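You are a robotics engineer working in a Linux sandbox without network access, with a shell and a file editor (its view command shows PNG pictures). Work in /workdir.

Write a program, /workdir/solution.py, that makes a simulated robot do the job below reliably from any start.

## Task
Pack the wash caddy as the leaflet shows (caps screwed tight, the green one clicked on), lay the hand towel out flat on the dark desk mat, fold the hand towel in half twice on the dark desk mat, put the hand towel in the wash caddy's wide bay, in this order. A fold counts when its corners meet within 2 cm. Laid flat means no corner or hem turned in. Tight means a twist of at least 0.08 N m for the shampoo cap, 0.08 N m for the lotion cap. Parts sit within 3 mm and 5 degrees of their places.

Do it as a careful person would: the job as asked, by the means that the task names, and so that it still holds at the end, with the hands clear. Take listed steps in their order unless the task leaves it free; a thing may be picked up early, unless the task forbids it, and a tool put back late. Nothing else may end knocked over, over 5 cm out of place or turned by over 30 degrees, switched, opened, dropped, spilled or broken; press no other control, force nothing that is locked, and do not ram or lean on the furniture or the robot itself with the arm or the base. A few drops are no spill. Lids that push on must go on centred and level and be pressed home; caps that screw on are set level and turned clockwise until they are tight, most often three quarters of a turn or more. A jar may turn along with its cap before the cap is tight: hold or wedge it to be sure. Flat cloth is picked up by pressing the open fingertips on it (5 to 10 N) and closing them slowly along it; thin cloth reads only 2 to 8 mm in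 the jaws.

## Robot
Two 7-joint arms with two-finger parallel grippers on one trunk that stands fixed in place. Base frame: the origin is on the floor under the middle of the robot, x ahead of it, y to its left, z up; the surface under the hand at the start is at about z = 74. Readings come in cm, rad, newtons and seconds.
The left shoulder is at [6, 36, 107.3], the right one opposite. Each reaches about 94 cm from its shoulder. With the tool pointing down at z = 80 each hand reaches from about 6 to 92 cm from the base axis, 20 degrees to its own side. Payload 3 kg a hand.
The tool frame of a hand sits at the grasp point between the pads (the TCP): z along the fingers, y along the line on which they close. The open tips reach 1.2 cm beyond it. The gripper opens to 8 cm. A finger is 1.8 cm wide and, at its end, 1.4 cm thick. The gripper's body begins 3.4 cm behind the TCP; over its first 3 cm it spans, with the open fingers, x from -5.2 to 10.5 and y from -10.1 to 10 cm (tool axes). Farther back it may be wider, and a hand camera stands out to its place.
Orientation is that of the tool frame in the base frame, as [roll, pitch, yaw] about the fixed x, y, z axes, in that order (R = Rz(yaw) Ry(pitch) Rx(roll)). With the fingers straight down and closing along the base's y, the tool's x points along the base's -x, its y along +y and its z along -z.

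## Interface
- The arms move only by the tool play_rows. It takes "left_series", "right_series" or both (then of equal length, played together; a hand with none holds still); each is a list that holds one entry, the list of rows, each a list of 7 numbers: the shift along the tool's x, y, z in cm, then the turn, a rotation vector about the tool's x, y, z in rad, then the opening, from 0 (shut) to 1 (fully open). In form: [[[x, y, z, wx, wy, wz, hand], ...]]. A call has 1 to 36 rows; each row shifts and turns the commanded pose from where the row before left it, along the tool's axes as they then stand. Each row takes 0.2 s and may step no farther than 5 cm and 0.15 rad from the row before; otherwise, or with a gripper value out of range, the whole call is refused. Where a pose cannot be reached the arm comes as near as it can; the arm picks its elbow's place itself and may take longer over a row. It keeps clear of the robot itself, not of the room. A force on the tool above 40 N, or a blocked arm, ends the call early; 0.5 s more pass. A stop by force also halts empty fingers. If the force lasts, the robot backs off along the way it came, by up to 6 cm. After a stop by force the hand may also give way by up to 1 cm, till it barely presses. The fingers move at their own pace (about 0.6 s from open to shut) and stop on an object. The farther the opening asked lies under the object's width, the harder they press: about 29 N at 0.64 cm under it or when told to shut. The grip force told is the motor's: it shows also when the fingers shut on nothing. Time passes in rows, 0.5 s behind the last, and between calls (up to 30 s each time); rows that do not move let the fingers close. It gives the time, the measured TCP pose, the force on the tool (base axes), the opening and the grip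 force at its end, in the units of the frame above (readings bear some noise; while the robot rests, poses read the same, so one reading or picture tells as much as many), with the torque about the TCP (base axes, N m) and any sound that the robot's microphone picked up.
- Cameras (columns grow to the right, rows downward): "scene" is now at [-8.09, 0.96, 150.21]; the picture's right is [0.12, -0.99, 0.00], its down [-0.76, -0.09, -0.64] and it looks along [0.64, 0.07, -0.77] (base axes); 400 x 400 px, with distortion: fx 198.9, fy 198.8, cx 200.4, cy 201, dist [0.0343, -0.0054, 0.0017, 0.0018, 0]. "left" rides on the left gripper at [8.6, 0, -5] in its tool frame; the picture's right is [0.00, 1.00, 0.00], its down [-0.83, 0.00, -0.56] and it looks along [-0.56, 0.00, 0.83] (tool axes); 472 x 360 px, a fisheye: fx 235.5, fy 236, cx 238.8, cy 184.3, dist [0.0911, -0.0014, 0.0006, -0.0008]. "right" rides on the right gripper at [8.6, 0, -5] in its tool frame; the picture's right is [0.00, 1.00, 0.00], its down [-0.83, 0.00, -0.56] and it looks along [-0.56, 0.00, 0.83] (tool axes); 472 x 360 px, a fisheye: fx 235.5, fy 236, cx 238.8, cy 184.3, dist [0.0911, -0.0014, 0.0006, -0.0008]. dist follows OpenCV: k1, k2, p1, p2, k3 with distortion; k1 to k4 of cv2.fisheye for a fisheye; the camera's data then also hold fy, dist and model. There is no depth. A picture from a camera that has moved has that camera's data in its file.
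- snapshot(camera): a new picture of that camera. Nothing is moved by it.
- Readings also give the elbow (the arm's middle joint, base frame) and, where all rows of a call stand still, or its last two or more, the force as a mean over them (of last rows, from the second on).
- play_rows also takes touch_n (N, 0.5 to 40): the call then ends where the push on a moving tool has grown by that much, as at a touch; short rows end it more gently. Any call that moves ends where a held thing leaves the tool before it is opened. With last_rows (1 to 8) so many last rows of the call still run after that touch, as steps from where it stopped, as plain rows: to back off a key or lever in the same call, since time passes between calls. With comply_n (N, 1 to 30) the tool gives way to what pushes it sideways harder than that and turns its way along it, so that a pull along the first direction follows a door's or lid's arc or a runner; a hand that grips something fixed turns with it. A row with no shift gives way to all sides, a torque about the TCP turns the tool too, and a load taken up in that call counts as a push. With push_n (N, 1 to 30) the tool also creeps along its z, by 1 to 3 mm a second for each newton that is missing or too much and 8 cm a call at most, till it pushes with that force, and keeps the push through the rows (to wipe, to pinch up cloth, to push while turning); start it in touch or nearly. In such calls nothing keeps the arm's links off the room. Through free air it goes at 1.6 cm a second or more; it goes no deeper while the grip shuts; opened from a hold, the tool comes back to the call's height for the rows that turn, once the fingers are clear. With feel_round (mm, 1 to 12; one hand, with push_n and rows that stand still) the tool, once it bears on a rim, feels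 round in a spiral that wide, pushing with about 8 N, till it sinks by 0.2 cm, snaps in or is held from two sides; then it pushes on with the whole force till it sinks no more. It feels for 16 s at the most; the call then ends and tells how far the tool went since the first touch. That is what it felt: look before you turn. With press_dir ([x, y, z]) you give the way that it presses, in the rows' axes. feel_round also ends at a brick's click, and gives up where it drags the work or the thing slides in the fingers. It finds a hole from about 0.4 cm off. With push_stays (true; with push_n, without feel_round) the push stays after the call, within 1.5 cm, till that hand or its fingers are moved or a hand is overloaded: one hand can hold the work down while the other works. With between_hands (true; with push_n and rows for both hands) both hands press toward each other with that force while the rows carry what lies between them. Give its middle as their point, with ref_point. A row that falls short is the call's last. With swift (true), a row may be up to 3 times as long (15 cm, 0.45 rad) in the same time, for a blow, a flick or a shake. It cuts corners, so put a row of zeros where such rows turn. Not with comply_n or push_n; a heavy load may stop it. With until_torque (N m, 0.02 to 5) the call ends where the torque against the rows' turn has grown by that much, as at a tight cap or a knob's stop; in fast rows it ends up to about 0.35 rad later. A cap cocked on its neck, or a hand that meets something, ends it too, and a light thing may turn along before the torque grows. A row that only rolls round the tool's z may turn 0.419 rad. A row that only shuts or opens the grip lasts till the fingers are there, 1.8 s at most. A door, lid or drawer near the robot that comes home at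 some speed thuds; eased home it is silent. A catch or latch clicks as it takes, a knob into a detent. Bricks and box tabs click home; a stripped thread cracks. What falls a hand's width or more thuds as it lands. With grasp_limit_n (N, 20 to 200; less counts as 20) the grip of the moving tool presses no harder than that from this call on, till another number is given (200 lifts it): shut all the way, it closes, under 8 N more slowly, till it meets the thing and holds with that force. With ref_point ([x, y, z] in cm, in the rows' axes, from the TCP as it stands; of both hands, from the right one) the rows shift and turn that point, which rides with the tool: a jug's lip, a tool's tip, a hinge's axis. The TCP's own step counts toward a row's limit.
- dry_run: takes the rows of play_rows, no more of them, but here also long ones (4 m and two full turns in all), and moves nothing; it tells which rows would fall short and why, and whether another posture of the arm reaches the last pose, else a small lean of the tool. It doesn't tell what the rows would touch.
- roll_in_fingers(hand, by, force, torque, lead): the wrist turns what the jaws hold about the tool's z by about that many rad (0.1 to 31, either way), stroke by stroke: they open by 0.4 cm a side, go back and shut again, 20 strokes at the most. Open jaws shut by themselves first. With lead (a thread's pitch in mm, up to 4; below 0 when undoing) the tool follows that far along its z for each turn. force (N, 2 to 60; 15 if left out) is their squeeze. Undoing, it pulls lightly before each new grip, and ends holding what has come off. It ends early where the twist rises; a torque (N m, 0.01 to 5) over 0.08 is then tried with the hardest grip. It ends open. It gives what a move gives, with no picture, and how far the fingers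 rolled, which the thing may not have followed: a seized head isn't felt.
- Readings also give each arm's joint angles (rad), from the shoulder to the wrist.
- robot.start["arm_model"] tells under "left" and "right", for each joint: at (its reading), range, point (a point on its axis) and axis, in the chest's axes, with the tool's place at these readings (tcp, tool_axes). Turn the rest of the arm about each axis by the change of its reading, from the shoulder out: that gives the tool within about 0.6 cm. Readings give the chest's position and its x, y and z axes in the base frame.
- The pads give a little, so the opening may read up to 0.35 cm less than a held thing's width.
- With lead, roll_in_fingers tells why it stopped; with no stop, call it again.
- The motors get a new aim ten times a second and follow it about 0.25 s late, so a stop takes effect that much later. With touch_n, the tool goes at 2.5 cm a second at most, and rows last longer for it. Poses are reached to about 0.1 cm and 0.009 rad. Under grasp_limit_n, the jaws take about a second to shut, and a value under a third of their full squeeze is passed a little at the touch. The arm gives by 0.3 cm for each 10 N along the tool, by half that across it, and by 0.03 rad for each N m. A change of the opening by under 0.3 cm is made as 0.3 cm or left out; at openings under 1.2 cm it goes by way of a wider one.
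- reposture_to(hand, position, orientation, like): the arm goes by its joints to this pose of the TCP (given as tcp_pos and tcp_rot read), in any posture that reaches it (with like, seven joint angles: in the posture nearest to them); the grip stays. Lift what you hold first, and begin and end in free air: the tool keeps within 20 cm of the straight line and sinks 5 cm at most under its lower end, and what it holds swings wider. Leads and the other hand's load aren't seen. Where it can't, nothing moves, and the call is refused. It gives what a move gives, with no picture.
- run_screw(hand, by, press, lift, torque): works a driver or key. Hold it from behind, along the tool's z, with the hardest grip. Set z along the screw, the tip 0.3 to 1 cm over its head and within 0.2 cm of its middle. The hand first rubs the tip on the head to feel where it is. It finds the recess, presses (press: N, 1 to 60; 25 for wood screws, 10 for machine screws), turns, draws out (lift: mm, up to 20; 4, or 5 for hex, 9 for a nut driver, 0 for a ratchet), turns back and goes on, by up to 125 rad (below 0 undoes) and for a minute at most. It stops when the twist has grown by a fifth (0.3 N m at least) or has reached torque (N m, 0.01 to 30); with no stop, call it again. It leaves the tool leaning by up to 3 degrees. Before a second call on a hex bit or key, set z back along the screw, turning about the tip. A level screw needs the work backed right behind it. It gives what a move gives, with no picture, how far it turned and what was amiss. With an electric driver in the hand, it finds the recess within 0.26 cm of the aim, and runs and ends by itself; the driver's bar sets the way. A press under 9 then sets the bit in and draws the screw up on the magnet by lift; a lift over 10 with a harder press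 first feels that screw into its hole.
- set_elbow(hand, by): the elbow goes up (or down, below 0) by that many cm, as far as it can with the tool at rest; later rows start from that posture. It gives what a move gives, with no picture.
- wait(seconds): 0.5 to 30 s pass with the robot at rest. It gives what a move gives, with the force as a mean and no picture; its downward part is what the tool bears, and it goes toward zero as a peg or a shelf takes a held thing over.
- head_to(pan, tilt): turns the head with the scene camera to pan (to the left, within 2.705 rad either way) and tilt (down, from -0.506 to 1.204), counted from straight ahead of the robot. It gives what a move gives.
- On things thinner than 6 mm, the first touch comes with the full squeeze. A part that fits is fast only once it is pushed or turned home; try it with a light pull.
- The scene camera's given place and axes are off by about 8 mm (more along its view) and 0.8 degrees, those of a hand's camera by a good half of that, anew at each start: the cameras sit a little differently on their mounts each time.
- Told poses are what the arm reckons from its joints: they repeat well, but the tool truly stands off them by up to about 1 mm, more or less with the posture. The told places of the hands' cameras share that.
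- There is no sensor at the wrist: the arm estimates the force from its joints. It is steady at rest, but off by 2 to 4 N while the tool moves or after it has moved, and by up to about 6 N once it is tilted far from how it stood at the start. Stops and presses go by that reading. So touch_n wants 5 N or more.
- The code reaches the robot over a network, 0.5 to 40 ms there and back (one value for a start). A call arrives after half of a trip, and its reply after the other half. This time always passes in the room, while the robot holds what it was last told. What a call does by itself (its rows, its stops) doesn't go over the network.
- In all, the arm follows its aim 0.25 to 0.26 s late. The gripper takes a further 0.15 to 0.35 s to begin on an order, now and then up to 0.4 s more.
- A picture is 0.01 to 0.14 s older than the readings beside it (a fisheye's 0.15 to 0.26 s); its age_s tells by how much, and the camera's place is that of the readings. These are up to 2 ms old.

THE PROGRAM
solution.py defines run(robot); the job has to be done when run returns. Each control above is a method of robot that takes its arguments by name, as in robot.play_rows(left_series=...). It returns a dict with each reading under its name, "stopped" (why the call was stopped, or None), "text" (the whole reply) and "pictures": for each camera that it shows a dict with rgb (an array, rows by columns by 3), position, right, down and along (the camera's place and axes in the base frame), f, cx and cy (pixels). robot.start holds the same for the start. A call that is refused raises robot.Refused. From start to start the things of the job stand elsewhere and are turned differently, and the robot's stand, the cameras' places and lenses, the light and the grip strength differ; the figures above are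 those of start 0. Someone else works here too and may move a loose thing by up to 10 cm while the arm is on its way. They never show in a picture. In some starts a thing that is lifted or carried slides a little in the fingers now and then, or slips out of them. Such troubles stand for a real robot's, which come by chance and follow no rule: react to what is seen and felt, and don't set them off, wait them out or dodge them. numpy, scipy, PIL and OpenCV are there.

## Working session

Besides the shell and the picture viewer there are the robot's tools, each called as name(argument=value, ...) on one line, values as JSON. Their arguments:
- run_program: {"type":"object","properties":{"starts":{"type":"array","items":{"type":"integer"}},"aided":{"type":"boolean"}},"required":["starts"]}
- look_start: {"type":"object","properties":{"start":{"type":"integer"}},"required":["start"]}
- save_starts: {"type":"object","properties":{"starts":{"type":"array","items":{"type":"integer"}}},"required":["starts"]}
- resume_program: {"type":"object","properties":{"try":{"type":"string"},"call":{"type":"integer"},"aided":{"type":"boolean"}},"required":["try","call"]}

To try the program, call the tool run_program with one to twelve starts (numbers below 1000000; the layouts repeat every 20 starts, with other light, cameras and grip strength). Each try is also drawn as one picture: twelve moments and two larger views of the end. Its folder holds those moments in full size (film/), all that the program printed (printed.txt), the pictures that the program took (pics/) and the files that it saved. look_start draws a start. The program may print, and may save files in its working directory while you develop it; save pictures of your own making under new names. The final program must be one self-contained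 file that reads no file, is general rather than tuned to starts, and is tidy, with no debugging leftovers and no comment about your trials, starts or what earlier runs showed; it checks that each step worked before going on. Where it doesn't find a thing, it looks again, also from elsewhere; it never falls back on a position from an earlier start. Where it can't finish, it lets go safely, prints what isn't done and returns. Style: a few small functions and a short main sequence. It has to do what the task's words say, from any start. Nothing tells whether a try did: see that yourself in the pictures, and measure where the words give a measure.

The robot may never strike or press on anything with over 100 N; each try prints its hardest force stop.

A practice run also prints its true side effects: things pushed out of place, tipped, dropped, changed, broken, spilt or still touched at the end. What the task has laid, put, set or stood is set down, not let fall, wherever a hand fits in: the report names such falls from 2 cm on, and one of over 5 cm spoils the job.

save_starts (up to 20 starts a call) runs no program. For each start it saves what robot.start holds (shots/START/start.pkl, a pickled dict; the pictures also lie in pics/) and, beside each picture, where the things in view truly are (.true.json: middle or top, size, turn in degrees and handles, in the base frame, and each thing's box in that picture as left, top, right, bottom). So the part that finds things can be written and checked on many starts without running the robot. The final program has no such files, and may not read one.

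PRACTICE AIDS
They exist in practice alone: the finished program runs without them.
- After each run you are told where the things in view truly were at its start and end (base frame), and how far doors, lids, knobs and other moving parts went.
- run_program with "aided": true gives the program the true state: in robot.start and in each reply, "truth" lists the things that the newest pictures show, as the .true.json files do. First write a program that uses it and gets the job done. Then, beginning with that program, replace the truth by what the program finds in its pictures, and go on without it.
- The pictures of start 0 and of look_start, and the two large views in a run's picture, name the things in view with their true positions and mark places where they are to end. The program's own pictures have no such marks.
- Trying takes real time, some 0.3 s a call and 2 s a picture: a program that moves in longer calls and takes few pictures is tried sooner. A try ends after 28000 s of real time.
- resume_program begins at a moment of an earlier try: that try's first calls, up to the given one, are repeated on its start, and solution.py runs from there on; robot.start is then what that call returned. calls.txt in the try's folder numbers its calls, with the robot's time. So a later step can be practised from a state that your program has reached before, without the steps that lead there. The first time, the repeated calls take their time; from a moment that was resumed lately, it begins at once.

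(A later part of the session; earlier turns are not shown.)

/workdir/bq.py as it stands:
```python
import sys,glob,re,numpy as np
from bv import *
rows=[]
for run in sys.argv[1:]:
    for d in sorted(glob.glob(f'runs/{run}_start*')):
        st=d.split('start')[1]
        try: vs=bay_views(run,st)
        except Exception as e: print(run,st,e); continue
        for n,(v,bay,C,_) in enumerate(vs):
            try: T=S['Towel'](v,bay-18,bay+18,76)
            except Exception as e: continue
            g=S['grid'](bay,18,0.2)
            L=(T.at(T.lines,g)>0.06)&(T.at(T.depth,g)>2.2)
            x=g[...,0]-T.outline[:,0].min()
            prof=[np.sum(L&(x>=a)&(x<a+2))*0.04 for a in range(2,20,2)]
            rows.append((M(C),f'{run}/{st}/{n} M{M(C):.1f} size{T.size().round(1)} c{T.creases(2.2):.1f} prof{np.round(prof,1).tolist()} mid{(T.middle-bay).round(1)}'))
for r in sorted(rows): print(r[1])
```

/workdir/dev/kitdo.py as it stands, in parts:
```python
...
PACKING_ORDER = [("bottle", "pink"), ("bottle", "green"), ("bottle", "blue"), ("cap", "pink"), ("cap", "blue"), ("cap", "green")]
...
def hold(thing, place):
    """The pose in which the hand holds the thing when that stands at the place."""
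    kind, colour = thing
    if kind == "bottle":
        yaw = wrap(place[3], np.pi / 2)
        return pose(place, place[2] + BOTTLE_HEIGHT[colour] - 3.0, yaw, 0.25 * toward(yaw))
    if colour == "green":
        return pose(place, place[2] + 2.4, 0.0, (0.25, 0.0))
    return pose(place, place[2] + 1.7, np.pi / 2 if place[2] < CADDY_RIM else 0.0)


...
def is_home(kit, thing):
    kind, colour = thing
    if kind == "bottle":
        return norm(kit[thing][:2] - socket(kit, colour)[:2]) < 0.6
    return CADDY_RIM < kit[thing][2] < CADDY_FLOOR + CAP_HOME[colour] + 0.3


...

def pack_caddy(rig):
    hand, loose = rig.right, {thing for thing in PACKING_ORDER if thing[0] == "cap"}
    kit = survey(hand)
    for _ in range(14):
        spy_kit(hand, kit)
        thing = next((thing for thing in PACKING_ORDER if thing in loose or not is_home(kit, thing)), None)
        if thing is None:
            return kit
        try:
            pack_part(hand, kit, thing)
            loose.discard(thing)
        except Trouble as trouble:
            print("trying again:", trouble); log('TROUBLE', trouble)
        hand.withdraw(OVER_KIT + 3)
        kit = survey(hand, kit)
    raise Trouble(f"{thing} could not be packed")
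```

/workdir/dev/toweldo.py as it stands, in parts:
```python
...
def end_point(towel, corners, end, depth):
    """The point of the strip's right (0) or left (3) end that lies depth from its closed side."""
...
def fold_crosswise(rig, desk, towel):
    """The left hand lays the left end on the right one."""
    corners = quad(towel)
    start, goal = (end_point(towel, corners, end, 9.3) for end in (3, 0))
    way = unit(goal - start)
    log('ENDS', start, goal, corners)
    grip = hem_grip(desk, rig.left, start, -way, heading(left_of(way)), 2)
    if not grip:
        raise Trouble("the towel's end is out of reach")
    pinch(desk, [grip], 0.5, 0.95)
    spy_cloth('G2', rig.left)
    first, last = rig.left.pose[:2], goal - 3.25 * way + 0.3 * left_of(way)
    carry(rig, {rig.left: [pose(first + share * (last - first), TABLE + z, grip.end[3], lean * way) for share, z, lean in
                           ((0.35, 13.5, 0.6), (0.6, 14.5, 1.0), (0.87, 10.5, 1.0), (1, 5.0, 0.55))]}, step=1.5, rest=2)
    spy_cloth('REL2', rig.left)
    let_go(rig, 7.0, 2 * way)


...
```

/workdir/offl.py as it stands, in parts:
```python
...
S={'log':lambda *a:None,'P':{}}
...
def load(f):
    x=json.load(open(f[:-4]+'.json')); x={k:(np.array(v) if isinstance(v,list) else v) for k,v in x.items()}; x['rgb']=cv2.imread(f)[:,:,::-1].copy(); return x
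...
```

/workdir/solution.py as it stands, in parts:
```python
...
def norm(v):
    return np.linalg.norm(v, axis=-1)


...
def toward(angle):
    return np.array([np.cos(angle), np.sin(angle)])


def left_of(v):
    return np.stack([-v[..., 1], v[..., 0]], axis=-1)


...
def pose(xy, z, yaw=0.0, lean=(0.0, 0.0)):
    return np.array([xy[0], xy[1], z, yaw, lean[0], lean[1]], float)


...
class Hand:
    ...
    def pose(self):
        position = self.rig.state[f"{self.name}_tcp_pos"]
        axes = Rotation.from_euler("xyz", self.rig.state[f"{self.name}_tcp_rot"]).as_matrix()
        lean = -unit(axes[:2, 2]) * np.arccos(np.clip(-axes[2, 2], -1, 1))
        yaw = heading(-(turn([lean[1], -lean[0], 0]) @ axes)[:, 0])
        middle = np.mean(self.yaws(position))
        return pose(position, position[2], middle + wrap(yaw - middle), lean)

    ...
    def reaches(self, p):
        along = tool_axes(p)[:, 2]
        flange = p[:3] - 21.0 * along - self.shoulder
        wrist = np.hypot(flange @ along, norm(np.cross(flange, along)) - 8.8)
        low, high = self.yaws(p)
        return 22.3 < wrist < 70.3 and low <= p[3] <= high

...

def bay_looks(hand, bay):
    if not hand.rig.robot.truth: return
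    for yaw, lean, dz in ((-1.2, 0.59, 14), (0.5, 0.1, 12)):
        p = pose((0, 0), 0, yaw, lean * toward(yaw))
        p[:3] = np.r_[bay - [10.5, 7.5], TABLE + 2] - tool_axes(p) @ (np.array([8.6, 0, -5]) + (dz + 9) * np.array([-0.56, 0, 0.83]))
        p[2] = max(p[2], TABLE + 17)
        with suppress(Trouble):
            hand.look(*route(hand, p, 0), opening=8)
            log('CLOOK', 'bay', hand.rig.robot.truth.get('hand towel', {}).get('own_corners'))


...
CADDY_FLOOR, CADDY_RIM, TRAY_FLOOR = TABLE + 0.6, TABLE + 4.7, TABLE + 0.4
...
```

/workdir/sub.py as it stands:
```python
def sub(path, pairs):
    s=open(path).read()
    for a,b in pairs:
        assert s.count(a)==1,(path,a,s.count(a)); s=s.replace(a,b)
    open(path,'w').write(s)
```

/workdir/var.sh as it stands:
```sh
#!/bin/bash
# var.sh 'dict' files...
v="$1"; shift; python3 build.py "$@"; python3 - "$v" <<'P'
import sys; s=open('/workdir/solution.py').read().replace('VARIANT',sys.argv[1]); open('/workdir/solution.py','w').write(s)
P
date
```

View /workdir/v/a.png

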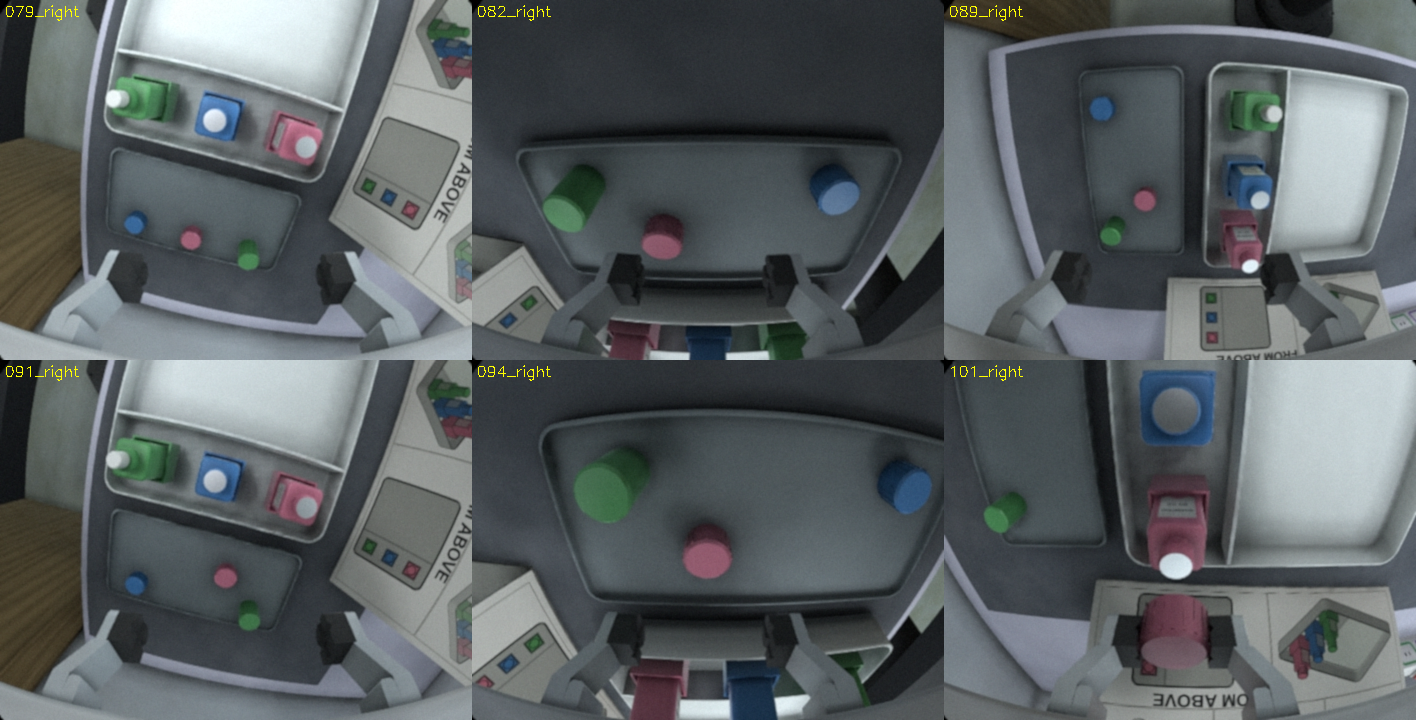

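```bash
cd /workdir; cp dev/kitdo.py dev/kitdo_029.py; cp dev/toweldo.py dev/toweldo_029.py; python3 - <<'E'
from sub import sub
sub('dev/kitdo.py', [
('''    if colour == "green":
        return pose(place, place[2] + 2.4, 0.0, (0.25, 0.0))
    return pose(place, place[2] + 1.7, np.pi / 2 if place[2] < CADDY_RIM else 0.0)
''','''    yaw = 1.1 if place[2] < CADDY_RIM else 0.0  # over the tray, this keeps the hand between the caddy and the leaflet
    return pose(place, place[2] + 2.4, yaw, 0.25 * toward(yaw)) if colour == "green" else pose(place, place[2] + 1.7, yaw)
'''),
('''def pack_caddy(rig):
''','''def next_part(kit, loose):
    """What to pack next, or None; the tall bottle goes before one that stands close by it."""
    todo, tall = [thing for thing in PACKING_ORDER if thing in loose or not is_home(kit, thing)], ("bottle", "green")
    return tall if tall in todo and norm(kit[tall][:2] - kit[todo[0]][:2]) < 7.5 else next(iter(todo), None)


def pack_caddy(rig):
'''),
('''        thing = next((thing for thing in PACKING_ORDER if thing in loose or not is_home(kit, thing)), None)
''','''        thing = next_part(kit, loose)
''')])
sub('dev/toweldo.py', [("end_point(towel, corners, end, 9.3)","end_point(towel, corners, end, 7.0)"),
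("goal - 3.25 * way + 0.3 * left_of(way)","goal - 3.0 * way + 0.9 * left_of(way)")])
E
cat > /tmp/t.py <<'E'
import sys; sys.path.insert(0,'/workdir')
from offl import *
import pickle
for i in range(20):
    st=pickle.load(open(f'/workdir/shots/{i}/start.pkl','rb'))
    class R: start=st
    rig=S['Rig'](R); T={t['name']:t for t in json.load(open(glob.glob(f'/workdir/shots/{i}/pics/*scene*.true.json')[0]))} if 0 else None
    break
for cx in (43.5,48.5,53.5,58.5):
  for cy in (-7,-17,-27):
    print(cx,cy,[ [int(rig.right.reaches(S['shifted'](S['hold'](('cap',c),np.array([cx+dx,cy-27.5,74.4,0])),z=z))) for z in (0,6,13)] for c,dx in (('blue',-8.5),('pink',0),('green',8.5))])
E
python3 /tmp/t.py; ./var.sh "{}" base dbg kitsee kitdo towelsee toweldo main mf; sed -i 's/^def bay_looks(hand, bay):$/def bay_looks(hand, bay):\n    return/' solution.py; python3 -c "import solution"
```

```text
43.5 -7 [[1, 0, 0], [1, 1, 1], [1, 1, 1]]
43.5 -17 [[1, 0, 0], [1, 1, 1], [1, 1, 1]]
43.5 -27 [[1, 1, 1], [1, 1, 1], [1, 1, 1]]
48.5 -7 [[1, 1, 1], [1, 1, 1], [1, 1, 1]]
48.5 -17 [[1, 1, 1], [1, 1, 1], [1, 1, 1]]
48.5 -27 [[1, 1, 1], [1, 1, 1], [1, 1, 1]]
53.5 -7 [[1, 1, 1], [1, 1, 1], [1, 1, 1]]
53.5 -17 [[1, 1, 1], [1, 1, 1], [1, 1, 1]]
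53.5 -27 [[1, 1, 1], [1, 1, 1], [1, 1, 1]]
58.5 -7 [[1, 1, 1], [1, 1, 1], [1, 1, 1]]
58.5 -17 [[1, 1, 1], [1, 1, 1], [1, 1, 1]]
58.5 -27 [[1, 1, 1], [1, 1, 1], [1, 1, 1]]
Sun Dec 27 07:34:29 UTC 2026
```

run_program(starts=[111,112,113,114,115,116,117,118,120,121,126,139], aided=true)

```text
start 111: the program ran to its end; ended at 682 s after 267 calls; force stops 0; side effects: none; picture: runs/038_start111/film.png
truly, at the start (base frame, cm): shampoo bottle middle [40.0, -37.8, 79.4], turned -90.0 degrees; lotion bottle middle [57.0, -37.8, 79.4], turned -90.0 degrees; mist bottle middle [48.5, -37.8, 80.2], turned -90.0 degrees; shampoo cap middle [48.5, -44.5, 75.4], turned -90.0 degrees; lotion cap middle [40.0, -44.5, 75.4], turned -90.0 degrees; mist cap middle [57.0, -44.5, 76.2], turned -90.0 degrees; hand towel middle [49.9, 21.5, 76.6], its own corners [[42.3, 31.1, 74.3], [54.6, 28.6, 74.3], [64.5, 17.6, 74.6], [48.3, 28.6, 76.8]], 23% lying open; dark desk mat top [53.5, -1.0, 74.0], turned -90.0 degrees; wash caddy's wide bay top [48.5, -12.4, 74.6], turned -90.0 degrees; socket bar switch middle [88.9, 24.8, 82.1], turned to -6.0 degrees (shut -6.0, open 6.0); wash caddy leaflet middle [77.7, -14.3, 87.3], turned -93.0 degrees; bottle tray middle [48.5, -41.0, 74.6], turned -90.0 degrees; wash caddy middle [48.5, -17.0, 76.3], turned -90.0 degrees
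truly, at the end (base frame, cm): shampoo bottle middle [56.7, -27.0, 79.6], turned -91.0 degrees; lotion bottle middle [48.5, -26.9, 79.6], turned -94.0 degrees; mist bottle middle [40.3, -27.0, 80.4], turned -90.0 degrees; shampoo cap middle [56.7, -27.0, 84.0], turned -154.0 degrees; lotion cap middle [48.5, -26.9, 84.0], turned 113.0 degrees; mist cap middle [40.3, -27.0, 84.9], turned -153.0 degrees; hand towel middle [47.6, -12.3, 75.8], its own corners [[37.6, -19.1, 76.0], [38.4, -19.3, 76.7], [38.4, -19.7, 74.9], [38.0, -19.0, 75.4]], 25% lying open; dark desk mat top [53.5, -1.0, 74.0], turned -90.0 degrees; wash caddy's wide bay top [48.5, -12.5, 74.6], turned -90.0 degrees; wash caddy middle [48.5, -17.1, 76.3], turned -90.0 degrees; bottle tray middle [48.5, -41.0, 74.6], turned -90.0 degrees; wash caddy leaflet middle [77.7, -14.3, 87.3], turned -93.0 degrees
truly, parts that move: socket bar switch turns from -6 (shut) to 6 (open) degrees: -6 at the start, -6 to -6 on the way, -6 at the end

start 112: the program ran to its end; ended at 690 s after 266 calls; force stops 0; side effects: none; picture: runs/038_start112/film.png
truly, at the start (base frame, cm): shampoo bottle middle [40.0, -37.8, 79.4], turned -90.0 degrees; lotion bottle middle [57.0, -37.8, 79.4], turned -90.0 degrees; mist bottle middle [48.5, -37.8, 80.2], turned -90.0 degrees; shampoo cap middle [48.5, -44.5, 75.4], turned -90.0 degrees; lotion cap middle [40.0, -44.5, 75.4], turned -90.0 degrees; mist cap middle [57.0, -44.5, 76.2], turned -90.0 degrees; hand towel middle [49.9, 21.5, 76.6], its own corners [[42.3, 31.1, 74.3], [54.6, 28.6, 74.3], [64.5, 17.6, 74.6], [48.3, 28.6, 76.8]], 23% lying open; dark desk mat top [53.5, -1.0, 74.0], turned -90.0 degrees; wash caddy's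 wide bay top [48.5, -12.4, 74.6], turned -90.0 degrees; wash caddy middle [48.5, -17.0, 76.3], turned -90.0 degrees; bottle tray middle [48.5, -41.0, 74.6], turned -90.0 degrees; socket bar switch middle [88.9, 24.8, 82.1], turned to -6.0 degrees (shut -6.0, open 6.0); wash caddy leaflet middle [77.9, -14.7, 87.3], turned -93.0 degrees
truly, at the end (base frame, cm): shampoo bottle middle [56.7, -26.8, 79.6], turned -92.0 degrees; lotion bottle middle [48.5, -26.8, 79.6], turned -94.0 degrees; mist bottle middle [40.3, -26.7, 80.4], turned -90.0 degrees; shampoo cap middle [56.7, -26.8, 84.0], turned -155.0 degrees; lotion cap middle [48.5, -26.8, 84.0], turned -157.0 degrees; mist cap middle [40.3, -26.7, 84.9], turned -153.0 degrees; hand towel middle [47.3, -12.1, 75.8], its own corners [[37.6, -19.4, 76.0], [38.6, -19.3, 76.8], [37.9, -19.4, 74.9], [37.9, -18.9, 75.5]], 26% lying open; dark desk mat top [53.5, -1.0, 74.0], turned -90.0 degrees; wash caddy's wide bay top [48.5, -12.4, 74.6], turned -90.0 degrees; wash caddy middle [48.5, -17.0, 76.3], turned -90.0 degrees; bottle tray middle [48.5, -41.0, 74.6], turned -90.0 degrees; wash caddy leaflet middle [77.9, -14.7, 87.3], turned -93.0 degrees
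truly, parts that move: socket bar switch turns from -6 (shut) to 6 (open) degrees: -6 at the start, -6 to -6 on the way, -6 at the end

start 113: the program ran to its end; ended at 705 s after 278 calls; force stops 0; side effects: none; picture: runs/038_start113/film.png
truly, at the start (base frame, cm): shampoo bottle middle [35.0, -37.8, 79.4], turned -90.0 degrees; lotion bottle middle [52.0, -37.8, 79.4], turned -90.0 degrees; mist bottle middle [43.5, -37.8, 80.2], turned -90.0 degrees; shampoo cap middle [43.5, -44.5, 75.4], turned -90.0 degrees; lotion cap middle [35.0, -44.5, 75.4], turned -90.0 degrees; mist cap middle [52.0, -44.5, 76.2], turned -90.0 degrees; hand towel middle [44.9, 21.5, 76.6], its own corners [[37.3, 31.1, 74.3], [49.6, 28.6, 74.3], [59.5, 17.6, 74.6], [43.3, 28.6, 76.8]], 23% lying open; dark desk mat top [48.5, -1.0, 74.0], turned -90.0 degrees; wash caddy's wide bay top [43.5, -12.4, 74.6], turned -90.0 degrees; wash caddy leaflet middle [71.8, -15.1, 87.3], turned -84.0 degrees; socket bar switch middle [83.9, 24.8, 82.1], turned to -6.0 degrees (shut -6.0, open 6.0); bottle tray middle [43.5, -41.0, 74.6], turned -90.0 degrees; wash caddy middle [43.5, -17.0, 76.3], turned -90.0 degrees
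truly, at the end (base frame, cm): shampoo bottle middle [51.6, -26.9, 79.6], turned -94.0 degrees; lotion bottle middle [43.4, -26.9, 79.6], turned -90.0 degrees; mist bottle middle [35.1, -26.7, 80.4], turned -90.0 degrees; shampoo cap middle [51.6, -26.9, 84.0], turned -158.0 degrees; lotion cap middle [43.4, -26.9, 84.0], turned -154.0 degrees; mist cap middle [35.1, -26.7, 84.9], turned -153.0 degrees; hand towel middle [42.3, -12.2, 75.8], its own corners [[32.5, -19.3, 76.0], [33.0, -19.0, 76.6], [33.2, -19.2, 74.9], [32.9, -19.2, 75.4]], 26% lying open; dark desk mat top [48.5, -1.0, 74.0], turned -90.0 degrees; wash caddy's wide bay top [43.5, -12.4, 74.6], turned -90.0 degrees; wash caddy middle [43.4, -17.0, 76.3], turned -90.0 degrees; bottle tray middle [43.5, -41.0, 74.6], turned -90.0 degrees; wash caddy leaflet middle [71.8, -15.1, 87.3], turned -84.0 degrees
truly, parts that move: socket bar switch turns from -6 (shut) to 6 (open) degrees: -6 at the start, -6 to -6 on the way, -6 at the end
trying again: ('cap', 'pink') has moved

start 114: the program ran to its end; ended at 745 s after 286 calls; force stops 0; side effects: none; picture: runs/038_start114/film.png
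truly, at the start (base frame, cm): shampoo bottle middle [40.0, -37.8, 79.4], turned -90.0 degrees; lotion bottle middle [57.0, -37.8, 79.4], turned -90.0 degrees; mist bottle middle [48.5, -37.8, 80.2], turned -90.0 degrees; shampoo cap middle [48.5, -44.5, 75.4], turned -90.0 degrees; lotion cap middle [40.0, -44.5, 75.4], turned -90.0 degrees; mist cap middle [57.0, -44.5, 76.2], turned -90.0 degrees; hand towel middle [49.9, 21.5, 76.6], its own corners [[42.3, 31.1, 74.3], [54.6, 28.6, 74.3], [64.5, 17.6, 74.6], [48.3, 28.6, 76.8]], 23% lying open; dark desk mat top [53.5, -1.0, 74.0], turned -90.0 degrees; wash caddy's wide bay top [48.5, -12.4, 74.6], turned -90.0 degrees; bottle tray middle [48.5, -41.0, 74.6], turned -90.0 degrees; wash caddy middle [48.5, -17.0, 76.3], turned -90.0 degrees; wash caddy leaflet middle [77.9, -15.3, 87.3], turned -91.0 degrees; socket bar switch middle [88.9, 24.8, 82.1], turned to -6.0 degrees (shut -6.0, open 6.0)
truly, at the end (base frame, cm): shampoo bottle middle [56.7, -26.9, 79.6], turned -90.0 degrees; lotion bottle middle [48.5, -26.8, 79.6], turned -93.0 degrees; mist bottle middle [40.3, -26.7, 80.4], turned -90.0 degrees; shampoo cap middle [56.7, -26.9, 84.0], turned -153.0 degrees; lotion cap middle [48.5, -26.8, 84.0], turned -156.0 degrees; mist cap middle [40.3, -26.7, 84.9], turned -153.0 degrees; hand towel middle [48.2, -11.9, 75.8], its own corners [[39.3, -19.5, 76.8], [39.4, -19.6, 75.9], [39.0, -18.8, 75.5], [39.2, -18.5, 74.9]], 26% lying open; dark desk mat top [53.5, -1.0, 74.0], turned -90.0 degrees; wash caddy's wide bay top [48.5, -12.4, 74.6], turned -90.0 degrees; wash caddy middle [48.5, -17.0, 76.3], turned -90.0 degrees; bottle tray middle [48.5, -41.0, 74.6], turned -90.0 degrees; wash caddy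 leaflet middle [77.9, -15.3, 87.3], turned -91.0 degrees
truly, parts that move: socket bar switch turns from -6 (shut) to 6 (open) degrees: -6 at the start, -6 to -6 on the way, -6 at the end

start 115: the program ran to its end; ended at 866 s after 330 calls; force stops 0; side effects: none; picture: runs/038_start115/film.png
truly, at the start (base frame, cm): shampoo bottle middle [40.0, -37.8, 79.4], turned -90.0 degrees; lotion bottle middle [57.0, -37.8, 79.4], turned -90.0 degrees; mist bottle middle [48.5, -37.8, 80.2], turned -90.0 degrees; shampoo cap middle [48.5, -44.5, 75.4], turned -90.0 degrees; lotion cap middle [40.0, -44.5, 75.4], turned -90.0 degrees; mist cap middle [57.0, -44.5, 76.2], turned -90.0 degrees; hand towel middle [49.9, 21.5, 76.6], its own corners [[42.3, 31.1, 74.3], [54.6, 28.6, 74.3], [64.5, 17.6, 74.6], [48.3, 28.6, 76.8]], 23% lying open; dark desk mat top [53.5, -1.0, 74.0], turned -90.0 degrees; wash caddy's wide bay top [48.5, -12.4, 74.6], turned -90.0 degrees; socket bar switch middle [88.9, 24.8, 82.1], turned to -6.0 degrees (shut -6.0, open 6.0); wash caddy middle [48.5, -17.0, 76.3], turned -90.0 degrees; bottle tray middle [48.5, -41.0, 74.6], turned -90.0 degrees; wash caddy leaflet middle [77.5, -16.7, 87.3], turned -88.0 degrees
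truly, at the end (base frame, cm): shampoo bottle middle [56.6, -27.0, 79.6], turned -91.0 degrees; lotion bottle middle [48.5, -26.9, 79.6], turned -91.0 degrees; mist bottle middle [40.3, -26.9, 80.4], turned -90.0 degrees; shampoo cap middle [56.6, -27.0, 84.0], turned -165.0 degrees; lotion cap middle [48.5, -26.9, 84.0], turned -154.0 degrees; mist cap middle [40.3, -26.9, 84.9], turned -153.0 degrees; hand towel middle [47.9, -12.7, 75.8], its own corners [[38.7, -20.5, 76.1], [38.5, -19.9, 76.6], [39.1, -20.0, 74.9], [39.0, -20.0, 75.5]], 25% lying open; dark desk mat top [53.5, -1.0, 74.0], turned -90.0 degrees; wash caddy's wide bay top [48.6, -12.5, 74.6], turned -90.0 degrees; wash caddy middle [48.5, -17.1, 76.3], turned -90.0 degrees; bottle tray middle [48.5, -41.0, 74.6], turned -90.0 degrees; wash caddy leaflet middle [77.5, -16.7, 87.3], turned -88.0 degrees
truly, parts that move: socket bar switch turns from -6 (shut) to 6 (open) degrees: -6 at the start, -6 to -6 on the way, -6 at the end
trying again: ('cap', 'pink') has moved
trying again: stopped in row 3 (left hand): the held thing left the tool; the commanded pose is now the measured one
trying again: stopped in row 3 (left hand): the held thing left the tool; the commanded pose is now the measured one

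start 116: the program ran to its end; ended at 678 s after 266 calls; force stops 0; side effects: none; picture: runs/038_start116/film.png
truly, at the start (base frame, cm): shampoo bottle middle [40.0, -37.8, 79.4], turned -90.0 degrees; lotion bottle middle [57.0, -37.8, 79.4], turned -90.0 degrees; mist bottle middle [48.5, -37.8, 80.2], turned -90.0 degrees; shampoo cap middle [48.5, -44.5, 75.4], turned -90.0 degrees; lotion cap middle [40.0, -44.5, 75.4], turned -90.0 degrees; mist cap middle [57.0, -44.5, 76.2], turned -90.0 degrees; hand towel middle [49.9, 21.5, 76.6], its own corners [[42.3, 31.1, 74.3], [54.6, 28.6, 74.3], [64.5, 17.6, 74.6], [48.3, 28.6, 76.8]], 23% lying open; dark desk mat top [53.5, -1.0, 74.0], turned -90.0 degrees; wash caddy's wide bay top [48.5, -12.4, 74.6], turned -90.0 degrees; wash caddy leaflet middle [76.2, -17.6, 87.3], turned -91.0 degrees; wash caddy middle [48.5, -17.0, 76.3], turned -90.0 degrees; bottle tray middle [48.5, -41.0, 74.6], turned -90.0 degrees; socket bar switch middle [88.9, 24.8, 82.1], turned to -6.0 degrees (shut -6.0, open 6.0)
truly, at the end (base frame, cm): shampoo bottle middle [56.7, -26.9, 79.6], turned -90.0 degrees; lotion bottle middle [48.5, -26.9, 79.6], turned -94.0 degrees; mist bottle middle [40.3, -26.8, 80.4], turned -91.0 degrees; shampoo cap middle [56.7, -26.9, 84.0], turned -178.0 degrees; lotion cap middle [48.5, -26.9, 84.0], turned -157.0 degrees; mist cap middle [40.3, -26.8, 84.9], turned -152.0 degrees; hand towel middle [47.6, -12.2, 75.8], its own corners [[38.2, -19.7, 75.9], [38.6, -19.4, 76.6], [38.6, -19.5, 74.9], [38.4, -19.2, 75.4]], 26% lying open; dark desk mat top [53.5, -1.0, 74.0], turned -90.0 degrees; wash caddy's wide bay top [48.6, -12.5, 74.6], turned -90.0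 degrees; wash caddy middle [48.5, -17.1, 76.3], turned -90.0 degrees; bottle tray middle [48.5, -41.0, 74.6], turned -90.0 degrees; wash caddy leaflet middle [76.2, -17.6, 87.3], turned -91.0 degrees
truly, parts that move: socket bar switch turns from -6 (shut) to 6 (open) degrees: -6 at the start, -6 to -6 on the way, -6 at the end

start 117: the program ran to its end; ended at 688 s after 266 calls; force stops 0; side effects: none; picture: runs/038_start117/film.png
truly, at the start (base frame, cm): shampoo bottle middle [45.0, -37.8, 79.4], turned -90.0 degrees; lotion bottle middle [62.0, -37.8, 79.4], turned -90.0 degrees; mist bottle middle [53.5, -37.8, 80.2], turned -90.0 degrees; shampoo cap middle [53.5, -44.5, 75.4], turned -90.0 degrees; lotion cap middle [45.0, -44.5, 75.4], turned -90.0 degrees; mist cap middle [62.0, -44.5, 76.2], turned -90.0 degrees; hand towel middle [54.9, 21.5, 76.6], its own corners [[47.3, 31.1, 74.3], [59.6, 28.6, 74.3], [69.5, 17.6, 74.6], [53.3, 28.6, 76.8]], 23% lying open; dark desk mat top [58.5, -1.0, 74.0], turned -90.0 degrees; wash caddy's wide bay top [53.5, -12.4, 74.6], turned -90.0 degrees; wash caddy middle [53.5, -17.0, 76.3], turned -90.0 degrees; bottle tray middle [53.5, -41.0, 74.6], turned -90.0 degrees; wash caddy leaflet middle [80.3, -14.6, 87.3], turned -91.0 degrees
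truly, at the end (base frame, cm): shampoo bottle middle [61.5, -26.9, 79.6], turned -92.0 degrees; lotion bottle middle [53.4, -26.6, 79.6], turned -91.0 degrees; mist bottle middle [45.2, -26.4, 80.4], turned -91.0 degrees; shampoo cap middle [61.5, -26.9, 84.0], turned -155.0 degrees; lotion cap middle [53.4, -26.6, 84.0], turned -175.0 degrees; mist cap middle [45.2, -26.4, 84.9], turned -153.0 degrees; hand towel middle [52.2, -12.0, 75.8], its own corners [[43.6, -19.5, 76.7], [43.5, -19.4, 76.1], [42.7, -19.2, 75.6], [42.6, -18.7, 74.9]], 26% lying open; dark desk mat top [58.5, -1.0, 74.0], turned -90.0 degrees; wash caddy's wide bay top [53.7, -12.3, 74.6], turned -91.0 degrees; wash caddy middle [53.6, -16.9, 76.3], turned -91.0 degrees; bottle tray middle [53.5, -41.0, 74.6], turned -90.0 degrees; wash caddy leaflet middle [80.3, -14.6, 87.3], turned -91.0 degrees
truly, parts that move: socket bar switch turns from -6 (shut) to 6 (open) degrees: -6 at the start, -6 to -6 on the way, -6 at the end

start 118: the program ran to its end; ended at 1222 s after 477 calls; force stops 0; side effects: none; picture: runs/038_start118/film.png
truly, at the start (base frame, cm): shampoo bottle middle [45.0, -42.8, 79.4], turned -90.0 degrees; lotion bottle middle [62.0, -42.8, 79.4], turned -90.0 degrees; mist bottle middle [53.5, -42.8, 80.2], turned -90.0 degrees; shampoo cap middle [53.5, -49.5, 75.4], turned -90.0 degrees; lotion cap middle [45.0, -49.5, 75.4], turned -90.0 degrees; mist cap middle [62.0, -49.5, 76.2], turned -90.0 degrees; hand towel middle [54.9, 16.5, 76.6], its own corners [[47.3, 26.1, 74.3], [59.6, 23.6, 74.3], [69.5, 12.6, 74.6], [53.3, 23.6, 76.8]], 23% lying open; dark desk mat top [58.5, -6.0, 74.0], turned -90.0 degrees; wash caddy's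 wide bay top [53.5, -17.4, 74.6], turned -90.0 degrees; bottle tray middle [53.5, -46.0, 74.6], turned -90.0 degrees; wash caddy middle [53.5, -22.0, 76.3], turned -90.0 degrees; socket bar switch middle [93.9, 19.8, 82.1], turned to -6.0 degrees (shut -6.0, open 6.0); wash caddy leaflet middle [83.1, -19.7, 87.3], turned -98.0 degrees
truly, at the end (base frame, cm): shampoo bottle middle [61.6, -31.8, 79.6], turned -90.0 degrees; lotion bottle middle [53.4, -31.7, 79.6], turned -91.0 degrees; mist bottle middle [45.2, -31.6, 80.4], turned -91.0 degrees; shampoo cap middle [61.6, -31.8, 84.0], turned -154.0 degrees; lotion cap middle [53.4, -31.7, 84.0], turned -155.0 degrees; mist cap middle [45.2, -31.6, 84.9], turned -154.0 degrees; hand towel middle [52.0, -17.0, 75.8], its own corners [[43.4, -24.6, 76.7], [42.0, -23.8, 76.1], [42.4, -23.7, 75.5], [42.6, -23.6, 74.9]], 26% lying open; dark desk mat top [58.5, -6.0, 74.0], turned -90.0 degrees; wash caddy's wide bay top [53.5, -17.3, 74.6], turned -90.0 degrees; wash caddy middle [53.5, -21.9, 76.3], turned -90.0 degrees; bottle tray middle [53.5, -46.0, 74.6], turned -90.0 degrees; wash caddy leaflet middle [83.1, -19.7, 87.3], turned -98.0 degrees
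truly, parts that move: socket bar switch turns from -6 (shut) to 6 (open) degrees: -6 at the start, -6 to -6 on the way, -6 at the end
trying again: the pinch got too little or too much cloth
trying again: the pinch got too little or too much cloth

start 120: the program ran to its end; ended at 708 s after 281 calls; force stops 0; side effects: none; picture: runs/038_start120/film.png
truly, at the start (base frame, cm): shampoo bottle middle [45.0, -27.8, 79.4], turned -90.0 degrees; lotion bottle middle [62.0, -27.8, 79.4], turned -90.0 degrees; mist bottle middle [53.5, -27.8, 80.2], turned -90.0 degrees; shampoo cap middle [53.5, -34.5, 75.4], turned -90.0 degrees; lotion cap middle [45.0, -34.5, 75.4], turned -90.0 degrees; mist cap middle [62.0, -34.5, 76.2], turned -90.0 degrees; hand towel middle [54.9, 31.5, 76.6], its own corners [[47.3, 41.1, 74.3], [59.6, 38.6, 74.3], [69.5, 27.6, 74.6], [53.3, 38.6, 76.8]], 23% lying open; dark desk mat top [58.5, 9.0, 74.0], turned -90.0 degrees; wash caddy's wide bay top [53.5, -2.4, 74.6], turned -90.0 degrees; bottle tray middle [53.5, -31.0, 74.6], turned -90.0 degrees; wash caddy middle [53.5, -7.0, 76.3], turned -90.0 degrees; wash caddy leaflet middle [81.2, -4.0, 87.3], turned -86.0 degrees; socket bar switch middle [93.9, 34.8, 82.1], turned to -6.0 degrees (shut -6.0, open 6.0)
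truly, at the end (base frame, cm): shampoo bottle middle [61.7, -16.8, 79.6], turned -91.0 degrees; lotion bottle middle [53.5, -16.8, 79.6], turned -92.0 degrees; mist bottle middle [45.3, -16.8, 80.4], turned -90.0 degrees; shampoo cap middle [61.7, -16.8, 84.0], turned -154.0 degrees; lotion cap middle [53.5, -16.8, 84.0], turned -156.0 degrees; mist cap middle [45.3, -16.8, 84.9], turned -153.0 degrees; hand towel middle [52.4, -2.4, 75.8], its own corners [[42.8, -9.4, 76.4], [42.3, -8.8, 76.0], [43.1, -9.2, 75.4], [43.3, -9.0, 74.9]], 27% lying open; dark desk mat top [58.5, 9.0, 74.0], turned -90.0 degrees; wash caddy's wide bay top [53.5, -2.4, 74.6], turned -90.0 degrees; wash caddy middle [53.5, -7.0, 76.3], turned -90.0 degrees; bottle tray middle [53.5, -31.0, 74.6], turned -90.0 degrees; wash caddy leaflet middle [81.2, -4.0, 87.3], turned -86.0 degrees
truly, parts that move: socket bar switch turns from -6 (shut) to 6 (open) degrees: -6 at the start, -6 to -6 on the way, -6 at the end

start 121: the program ran to its end; ended at 726 s after 275 calls; force stops 0; side effects: none; picture: runs/038_start121/film.png
truly, at the start (base frame, cm): shampoo bottle middle [50.0, -42.8, 79.4], turned -90.0 degrees; lotion bottle middle [67.0, -42.8, 79.4], turned -90.0 degrees; mist bottle middle [58.5, -42.8, 80.2], turned -90.0 degrees; shampoo cap middle [58.5, -49.5, 75.4], turned -90.0 degrees; lotion cap middle [50.0, -49.5, 75.4], turned -90.0 degrees; mist cap middle [67.0, -49.5, 76.2], turned -90.0 degrees; hand towel middle [59.9, 16.5, 76.6], its own corners [[52.3, 26.1, 74.3], [64.6, 23.6, 74.3], [74.5, 12.6, 74.6], [58.3, 23.6, 76.8]], 23% lying open; dark desk mat top [63.5, -6.0, 74.0], turned -90.0 degrees; wash caddy's wide bay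 top [58.5, -17.4, 74.6], turned -90.0 degrees; wash caddy middle [58.5, -22.0, 76.3], turned -90.0 degrees; bottle tray middle [58.5, -46.0, 74.6], turned -90.0 degrees
truly, at the end (base frame, cm): shampoo bottle middle [66.6, -32.1, 79.6], turned -91.0 degrees; lotion bottle middle [58.5, -32.0, 79.6], turned -92.0 degrees; mist bottle middle [50.3, -32.0, 80.4], turned -91.0 degrees; shampoo cap middle [66.6, -32.1, 84.0], turned -155.0 degrees; lotion cap middle [58.5, -32.0, 84.0], turned -155.0 degrees; mist cap middle [50.3, -32.0, 84.9], turned -153.0 degrees; hand towel middle [57.6, -18.1, 75.8], its own corners [[48.5, -25.7, 76.0], [48.9, -25.5, 76.7], [48.9, -25.7, 74.9], [48.7, -25.3, 75.4]], 26% lying open; dark desk mat top [63.5, -6.0, 74.0], turned -90.0 degrees; wash caddy's wide bay top [58.6, -17.6, 74.6], turned -91.0 degrees; wash caddy middle [58.5, -22.2, 76.3], turned -91.0 degrees; bottle tray middle [58.5, -46.0, 74.6], turned -90.0 degrees; wash caddy leaflet middle [86.7, -20.3, 87.3], turned -92.0 degrees
truly, parts that move: socket bar switch turns from -6 (shut) to 6 (open) degrees: -6 at the start, -6 to -6 on the way, -6 at the end

start 126: the program ran to its end; ended at 694 s after 270 calls; force stops 0; side effects: none; picture: runs/038_start126/film.png
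truly, at the start (base frame, cm): shampoo bottle middle [35.0, -47.8, 79.4], turned -90.0 degrees; lotion bottle middle [52.0, -47.8, 79.4], turned -90.0 degrees; mist bottle middle [43.5, -47.8, 80.2], turned -90.0 degrees; shampoo cap middle [43.5, -54.5, 75.4], turned -90.0 degrees; lotion cap middle [35.0, -54.5, 75.4], turned -90.0 degrees; mist cap middle [52.0, -54.5, 76.2], turned -90.0 degrees; hand towel middle [44.9, 11.5, 76.6], its own corners [[37.3, 21.1, 74.3], [49.6, 18.6, 74.3], [59.5, 7.6, 74.6], [43.3, 18.6, 76.8]], 23% lying open; dark desk mat top [48.5, -11.0, 74.0], turned -90.0 degrees; wash caddy's wide bay top [43.5, -22.4, 74.6], turned -90.0 degrees; wash caddy middle [43.5, -27.0, 76.3], turned -90.0 degrees; bottle tray middle [43.5, -51.0, 74.6], turned -90.0 degrees; wash caddy leaflet middle [71.5, -25.4, 87.3], turned -92.0 degrees; socket bar switch middle [83.9, 14.8, 82.1], turned to -6.0 degrees (shut -6.0, open 6.0)
truly, at the end (base frame, cm): shampoo bottle middle [51.5, -36.9, 79.6], turned -90.0 degrees; lotion bottle middle [43.4, -36.7, 79.6], turned -93.0 degrees; mist bottle middle [35.1, -36.4, 80.4], turned -91.0 degrees; shampoo cap middle [51.5, -36.9, 84.1], turned -152.0 degrees; lotion cap middle [43.4, -36.7, 84.0], turned -156.0 degrees; mist cap middle [35.1, -36.4, 84.9], turned -154.0 degrees; hand towel middle [43.1, -21.8, 75.8], its own corners [[33.5, -28.9, 75.9], [33.4, -28.7, 76.7], [35.0, -29.4, 74.9], [34.1, -28.6, 75.4]], 26% lying open; dark desk mat top [48.5, -11.0, 74.0], turned -90.0 degrees; wash caddy's wide bay top [43.6, -22.3, 74.6], turned -91.0 degrees; wash caddy middle [43.6, -26.9, 76.3], turned -91.0 degrees; bottle tray middle [43.5, -51.0, 74.6], turned -90.0 degrees; wash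 caddy leaflet middle [71.5, -25.4, 87.3], turned -92.0 degrees
truly, parts that move: socket bar switch turns from -6 (shut) to 6 (open) degrees: -6 at the start, -6 to -6 on the way, -6 at the end

start 139: the program ran to its end; ended at 1671 s after 663 calls; force stops 0; side effects: none; picture: runs/038_start139/film.png
truly, at the start (base frame, cm): shampoo bottle middle [50.0, -47.8, 79.4], turned -90.0 degrees; lotion bottle middle [67.0, -47.8, 79.4], turned -90.0 degrees; mist bottle middle [58.5, -47.8, 80.2], turned -90.0 degrees; shampoo cap middle [58.5, -54.5, 75.4], turned -90.0 degrees; lotion cap middle [50.0, -54.5, 75.4], turned -90.0 degrees; mist cap middle [67.0, -54.5, 76.2], turned -90.0 degrees; hand towel middle [59.9, 11.5, 76.6], its own corners [[52.3, 21.1, 74.3], [64.6, 18.6, 74.3], [74.5, 7.6, 74.6], [58.3, 18.6, 76.8]], 23% lying open; dark desk mat top [63.5, -11.0, 74.0], turned -90.0 degrees; wash caddy's wide bay top [58.5, -22.4, 74.6], turned -90.0 degrees
truly, at the end (base frame, cm): shampoo bottle middle [66.6, -36.8, 79.6], turned -91.0 degrees; lotion bottle middle [58.4, -36.8, 79.6], turned -94.0 degrees; mist bottle middle [50.2, -36.7, 80.4], turned -90.0 degrees; shampoo cap middle [66.6, -36.8, 84.0], turned -154.0 degrees; lotion cap middle [58.4, -36.8, 84.0], turned -157.0 degrees; mist cap middle [50.2, -36.7, 84.9], turned -153.0 degrees; hand towel middle [67.5, 9.7, 75.2], its own corners [[75.3, 0.0, 75.1], [75.0, 0.4, 75.8], [74.1, 0.5, 74.3], [74.0, 0.3, 74.9]], 27% lying open; dark desk mat top [63.5, -11.0, 74.0], turned -90.0 degrees; wash caddy's wide bay top [58.5, -22.4, 74.6], turned -90.0 degrees; bottle tray middle [58.5, -51.0, 74.6], turned -90.0 degrees; wash caddy leaflet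 middle [87.0, -24.2, 87.3], turned -83.0 degrees; wash caddy middle [58.5, -27.0, 76.3], turned -90.0 degrees
truly, parts that move: socket bar switch turns from -6 (shut) to 6 (open) degrees: -6 at the start, -6 to -6 on the way, -6 at the end
trying again: stopped in row 3 (left hand): the held thing left the tool; the commanded pose is now the measured one
Not done: folding the towel and putting it in the bay (the towel is folded but not in the bay)
```

```bash
cd /workdir; python3 se.py 038; python3 sq.py 038 | grep -E "^(115|118|139)"; python3 bq.py 038
```

```text
111 R(-0.5,-0.3)L(-0.0,-1.0) | [0.73](-0.2,-0.3)( 0.9,-0.4)( 1.0, 0.3) M1.3 | [1.79](-0.7,-0.4)(-0.6,-0.8)(-0.4, 0.0) M1.0
112 R(-0.1,-0.4)L(-0.0,-1.3) | [0.72](-0.1,-0.4)( 1.1,-0.5)( 0.9,-0.2) M1.2 | [1.82](-0.5, 0.0)( 0.0,-0.3)(-0.1, 0.7) M1.0
113 R( 0.6,-0.3)L( 0.3,-0.8) | [0.7]( 0.7,-0.4)( 1.7,-0.5)( 1.9, 0.0) M1.9 | [1.75]( 0.0,-0.3)( 0.1,-0.7)(-0.2,-0.2) M0.7
114 R(-0.4,-0.3)L( 0.3,-1.2) | [0.73](-0.1,-0.3)( 1.1, 0.2)( 0.7,-0.2) M1.3 | [1.74]( 0.3,-0.2)( 1.1, 0.2)( 1.0, 0.1) M1.1
115 R( 0.1,-0.3)L( 0.5,-1.0) | [0.68]( 0.4,-0.3)( 1.6,-0.2)( 1.2,-0.2) M1.6 | [1.98]( 0.0,-0.1)( 0.5,-0.4)(-0.1,-0.6) M0.6
116 R(-0.1,-0.3)L(-0.1,-1.3) | [0.7](-0.0,-0.4)( 1.2,-0.5)( 1.1,-0.1) M1.3 | [1.82](-0.3,-0.2)( 0.2,-0.4)(-0.1, 0.0) M0.5
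117 R(-0.7,-0.5)L( 0.3,-1.2) | [0.67](-0.3,-0.5)( 1.2, 0.2)( 0.8, 0.0) M1.7 | [1.79]( 0.5, 0.1)( 0.7, 0.9)( 0.8, 1.0) M1.3
118 R(-0.5,-0.4)L( 0.3,-1.0) | [0.7](-0.6,-0.4)( 1.1,-0.1)( 0.9, 0.0) M1.7 | [2.0](-1.2, 1.2)( 0.4, 1.7)( 0.1, 1.9) M1.9
118 R(-0.1,-0.4)L(-0.2,-1.0) | [0.85]( 0.3,-0.4)( 0.7,-0.9)( 1.1, 0.1) M1.1 | [1.85]( 0.1,-0.2)( 0.2,-0.6)( 1.0, 0.8) M1.6
120 R(-0.6,-0.6)L(-0.1,-1.2) | [0.72]( 0.3,-0.8)( 1.3,-1.2)( 1.4,-1.1) M1.8 | [1.92]( 0.2,-0.2)(-0.2,-1.0)( 0.4,-0.5) M1.0
121 R(-0.3,-0.2)L( 0.1,-1.1) | [0.72](-0.2,-0.2)( 1.2,-0.1)( 1.1, 0.2) M1.4 | [1.75](-0.4,-0.2)( 0.0,-0.4)(-0.2, 0.0) M0.4
126 R(-0.4,-0.8)L( 0.1,-1.1) | [0.69](-0.4,-0.9)( 1.3,-0.3)( 1.1,-0.1) M1.8 | [1.95](-0.8,-0.9)(-0.5,-1.5)(-0.7,-1.6) M1.7
139 R(-0.3,-0.4)L( 0.0,-1.2) | [0.69](-0.3,-0.5)( 1.1,-0.8)( 0.9,-0.6) M1.4 | [2.21](-0.4,-0.6)( 0.1,-1.0)(-0.4,-1.4) M1.5
139 R(-0.9,-0.9)L( 0.5,-1.5) | [0.75](-0.7,-1.0)( 1.0,-0.2)( 0.8,-0.5) M1.9 | [2.03](-0.3,-0.5)( 0.7, 0.2)( 0.9, 0.0) M1.3
139 R(-0.1,-0.3)L(-0.1,-1.2) | [0.74]( 0.1,-0.3)( 1.0,-0.4)( 0.8,-0.5) M1.1 | [2.02](-0.1,-0.4)(-0.4,-1.3)(-0.5,-1.6) M1.7
139 R(-0.5,-0.1)L( 0.3,-1.0)
1 16 mean (-0.3,-0.4, 0.2,-1.1) sd ( 0.3, 0.2, 0.2, 0.2)
2 15 mean (-0.1,-0.5, 1.2,-0.4, 1.1,-0.2) sd ( 0.4, 0.2, 0.2, 0.4, 0.3, 0.3)
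3 15 mean (-0.2,-0.2, 0.2,-0.4, 0.1,-0.1) sd ( 0.4, 0.4, 0.5, 0.8, 0.6, 0.9)
ch 15 mean (-0.2, 0.3,-1.0, 0.0,-1.0, 0.1) sd ( 0.4, 0.4, 0.5, 0.7, 0.7, 0.8)
115 <TROUBLE ('cap', 'pink') has moved> 1:t(.24) 2:d(.44) <TROUBLE stopped in row 3 (left hand): the held thing lef> 3:t(.44) <TROUBLE stopped in row 3 (left hand): the held thing lef> 4:d(.43) 5:h(.6) 6:h(.56) 7:h(1.0) 8:F(1.03) g[0.46,0.46] {14.39x42.8 0.51 0.0 M1.1} 9:F(.51) g[0.68] {15.32x21.51 0.27 0.0 M1.6} 10:B(.27) g[1.98] {14.38x20.89 0.26 0.0 M0.6}
118 1:t(.24) 2:d(.73) 3:h(.63) 4:h(1.0) 5:F(1.01) g[0.62,0.45] {14.32x43.03 0.51 0.0 M1.0} 6:F(.51) g[0.7] {15.09x22.15 0.27 0.0 M1.7} 7:B(.27) g[2.0] {14.8x20.49 0.25 5.16 M1.9} 9:t(.29) <TROUBLE the pinch got too little or too much cloth> 10:t(.29) 11:f(.33) 12:t(.6) 13:t(.43) 14:t(.46) 15:f(.38) 16:d(.68) 17:h(.62) 18:h(1.01) 19:F(1.02) g[0.45,0.45] {14.28x42.93 0.51 0.0 M1.0} 20:F(.51) g[1.18] <TROUBLE the pinch got too little or too much cloth> {14.15x42.2 0.5 0.0 M0.8} 21:F(.5) g[0.85] {15.3x22.09 0.28 0.0 M1.1} 22:B(.28) g[1.85] {15.02x21.21 0.26 0.64 M1.6}
139 1:t(.24) 2:d(.48) 3:h(.65) 4:h(1.01) 5:F(1.02) g[0.45,0.45] {14.53x43.06 0.52 0.0 M1.2} 6:F(.52) g[0.69] {15.15x22.29 0.28 0.0 M1.4} 7:B(.28) g[2.21] {15.48x20.61 0.25 10.56 M1.5} 9:t(.26) 10:t(.34) 11:d(.52) 12:h(.63) 13:h(1.02) 14:F(1.03) g[0.45,0.45] {14.5x43.54 0.51 0.0 M1.6} 15:F(.51) g[0.75] {15.09x21.99 0.28 0.0 M1.9} 16:B(.28) g[2.03] {15.73x20.99 0.26 6.52 M1.3} 18:t(.28) 19:t(.38) 20:f(.5) 21:h(.65) 22:h(1.04) 23:F(1.04) g[0.44,0.45] {14.2x43.4 0.52 0.0 M1.2} 24:F(.52) g[0.74] {14.97x22.0 0.28 0.0 M1.1} 25:B(.28) g[2.02] {16.06x20.54 0.25 6.76 M1.7} 27:t(.26) 28:t(.35) 29:f(.46) <TROUBLE stopped in row 3 (left hand): the held thing lef> 30:t(.44) 31:d(.47) 32:h(.63) 33:h(1.03) 34:F(1.04) g[0.47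,0.45] {14.31x43.03 0.52 0.0 M1.0} 35:F(.52) g[0.69] <GIVE UP the towel is folded but not in the bay>
038/113/0 M0.7 size[14.3 21. ] c0.0 prof[0.0, 0.0, 0.0, 0.0, 0.0, 0.0, 0.0, 0.0, 0.0] mid[-0.8  0.3]
038/111/0 M1.0 size[14.3 21.2] c0.0 prof[0.0, 0.0, 0.0, 0.0, 0.0, 0.0, 0.0, 0.0, 0.0] mid[-1.1  0.3]
038/112/0 M1.0 size[14.4 21. ] c0.0 prof[0.0, 0.0, 0.0, 0.0, 0.0, 0.0, 0.0, 0.0, 0.0] mid[-1.3  0.3]
038/114/0 M1.1 size[14.9 21.1] c0.3 prof[0.0, 0.0, 0.0, 0.0, 0.0, 0.2, 0.1, 0.0, 0.0] mid[-0.2  0.6]
038/117/0 M1.3 size[14.8 20.9] c0.0 prof[0.0, 0.0, 0.0, 0.0, 0.0, 0.0, 0.0, 0.0, 0.0] mid[-1.7  0.4]
038/139/1 M1.3 size[15.7 21. ] c6.4 prof[0.0, 0.0, 0.0, 0.0, 0.5, 5.8, 0.0, 0.0, 0.0] mid[-1.  -0.3]
038/139/0 M1.5 size[15.5 20.5] c10.3 prof[0.0, 0.0, 0.0, 0.0, 2.8, 7.4, 0.0, 0.0, 0.2] mid[-1.3 -0.4]
038/118/1 M1.6 size[15.  21.2] c0.3 prof[0.0, 0.0, 0.0, 0.0, 0.0, 0.3, 0.0, 0.0, 0.0] mid[-1.7  0.2]
038/139/2 M1.7 size[16.1 20.5] c6.8 prof[0.0, 0.0, 0.0, 0.0, 2.6, 4.2, 0.0, 0.0, 0.0] mid[-1.3 -0.2]
038/126/0 M1.7 size[14.5 21. ] c0.1 prof[0.1, 0.0, 0.0, 0.0, 0.0, 0.0, 0.0, 0.0, 0.0] mid[-0.4  0.4]
038/118/0 M1.9 size[14.8 20.6] c5.2 prof[0.0, 0.0, 0.0, 0.0, 1.2, 4.0, 0.0, 0.0, 0.0] mid[-2.  0.]
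```

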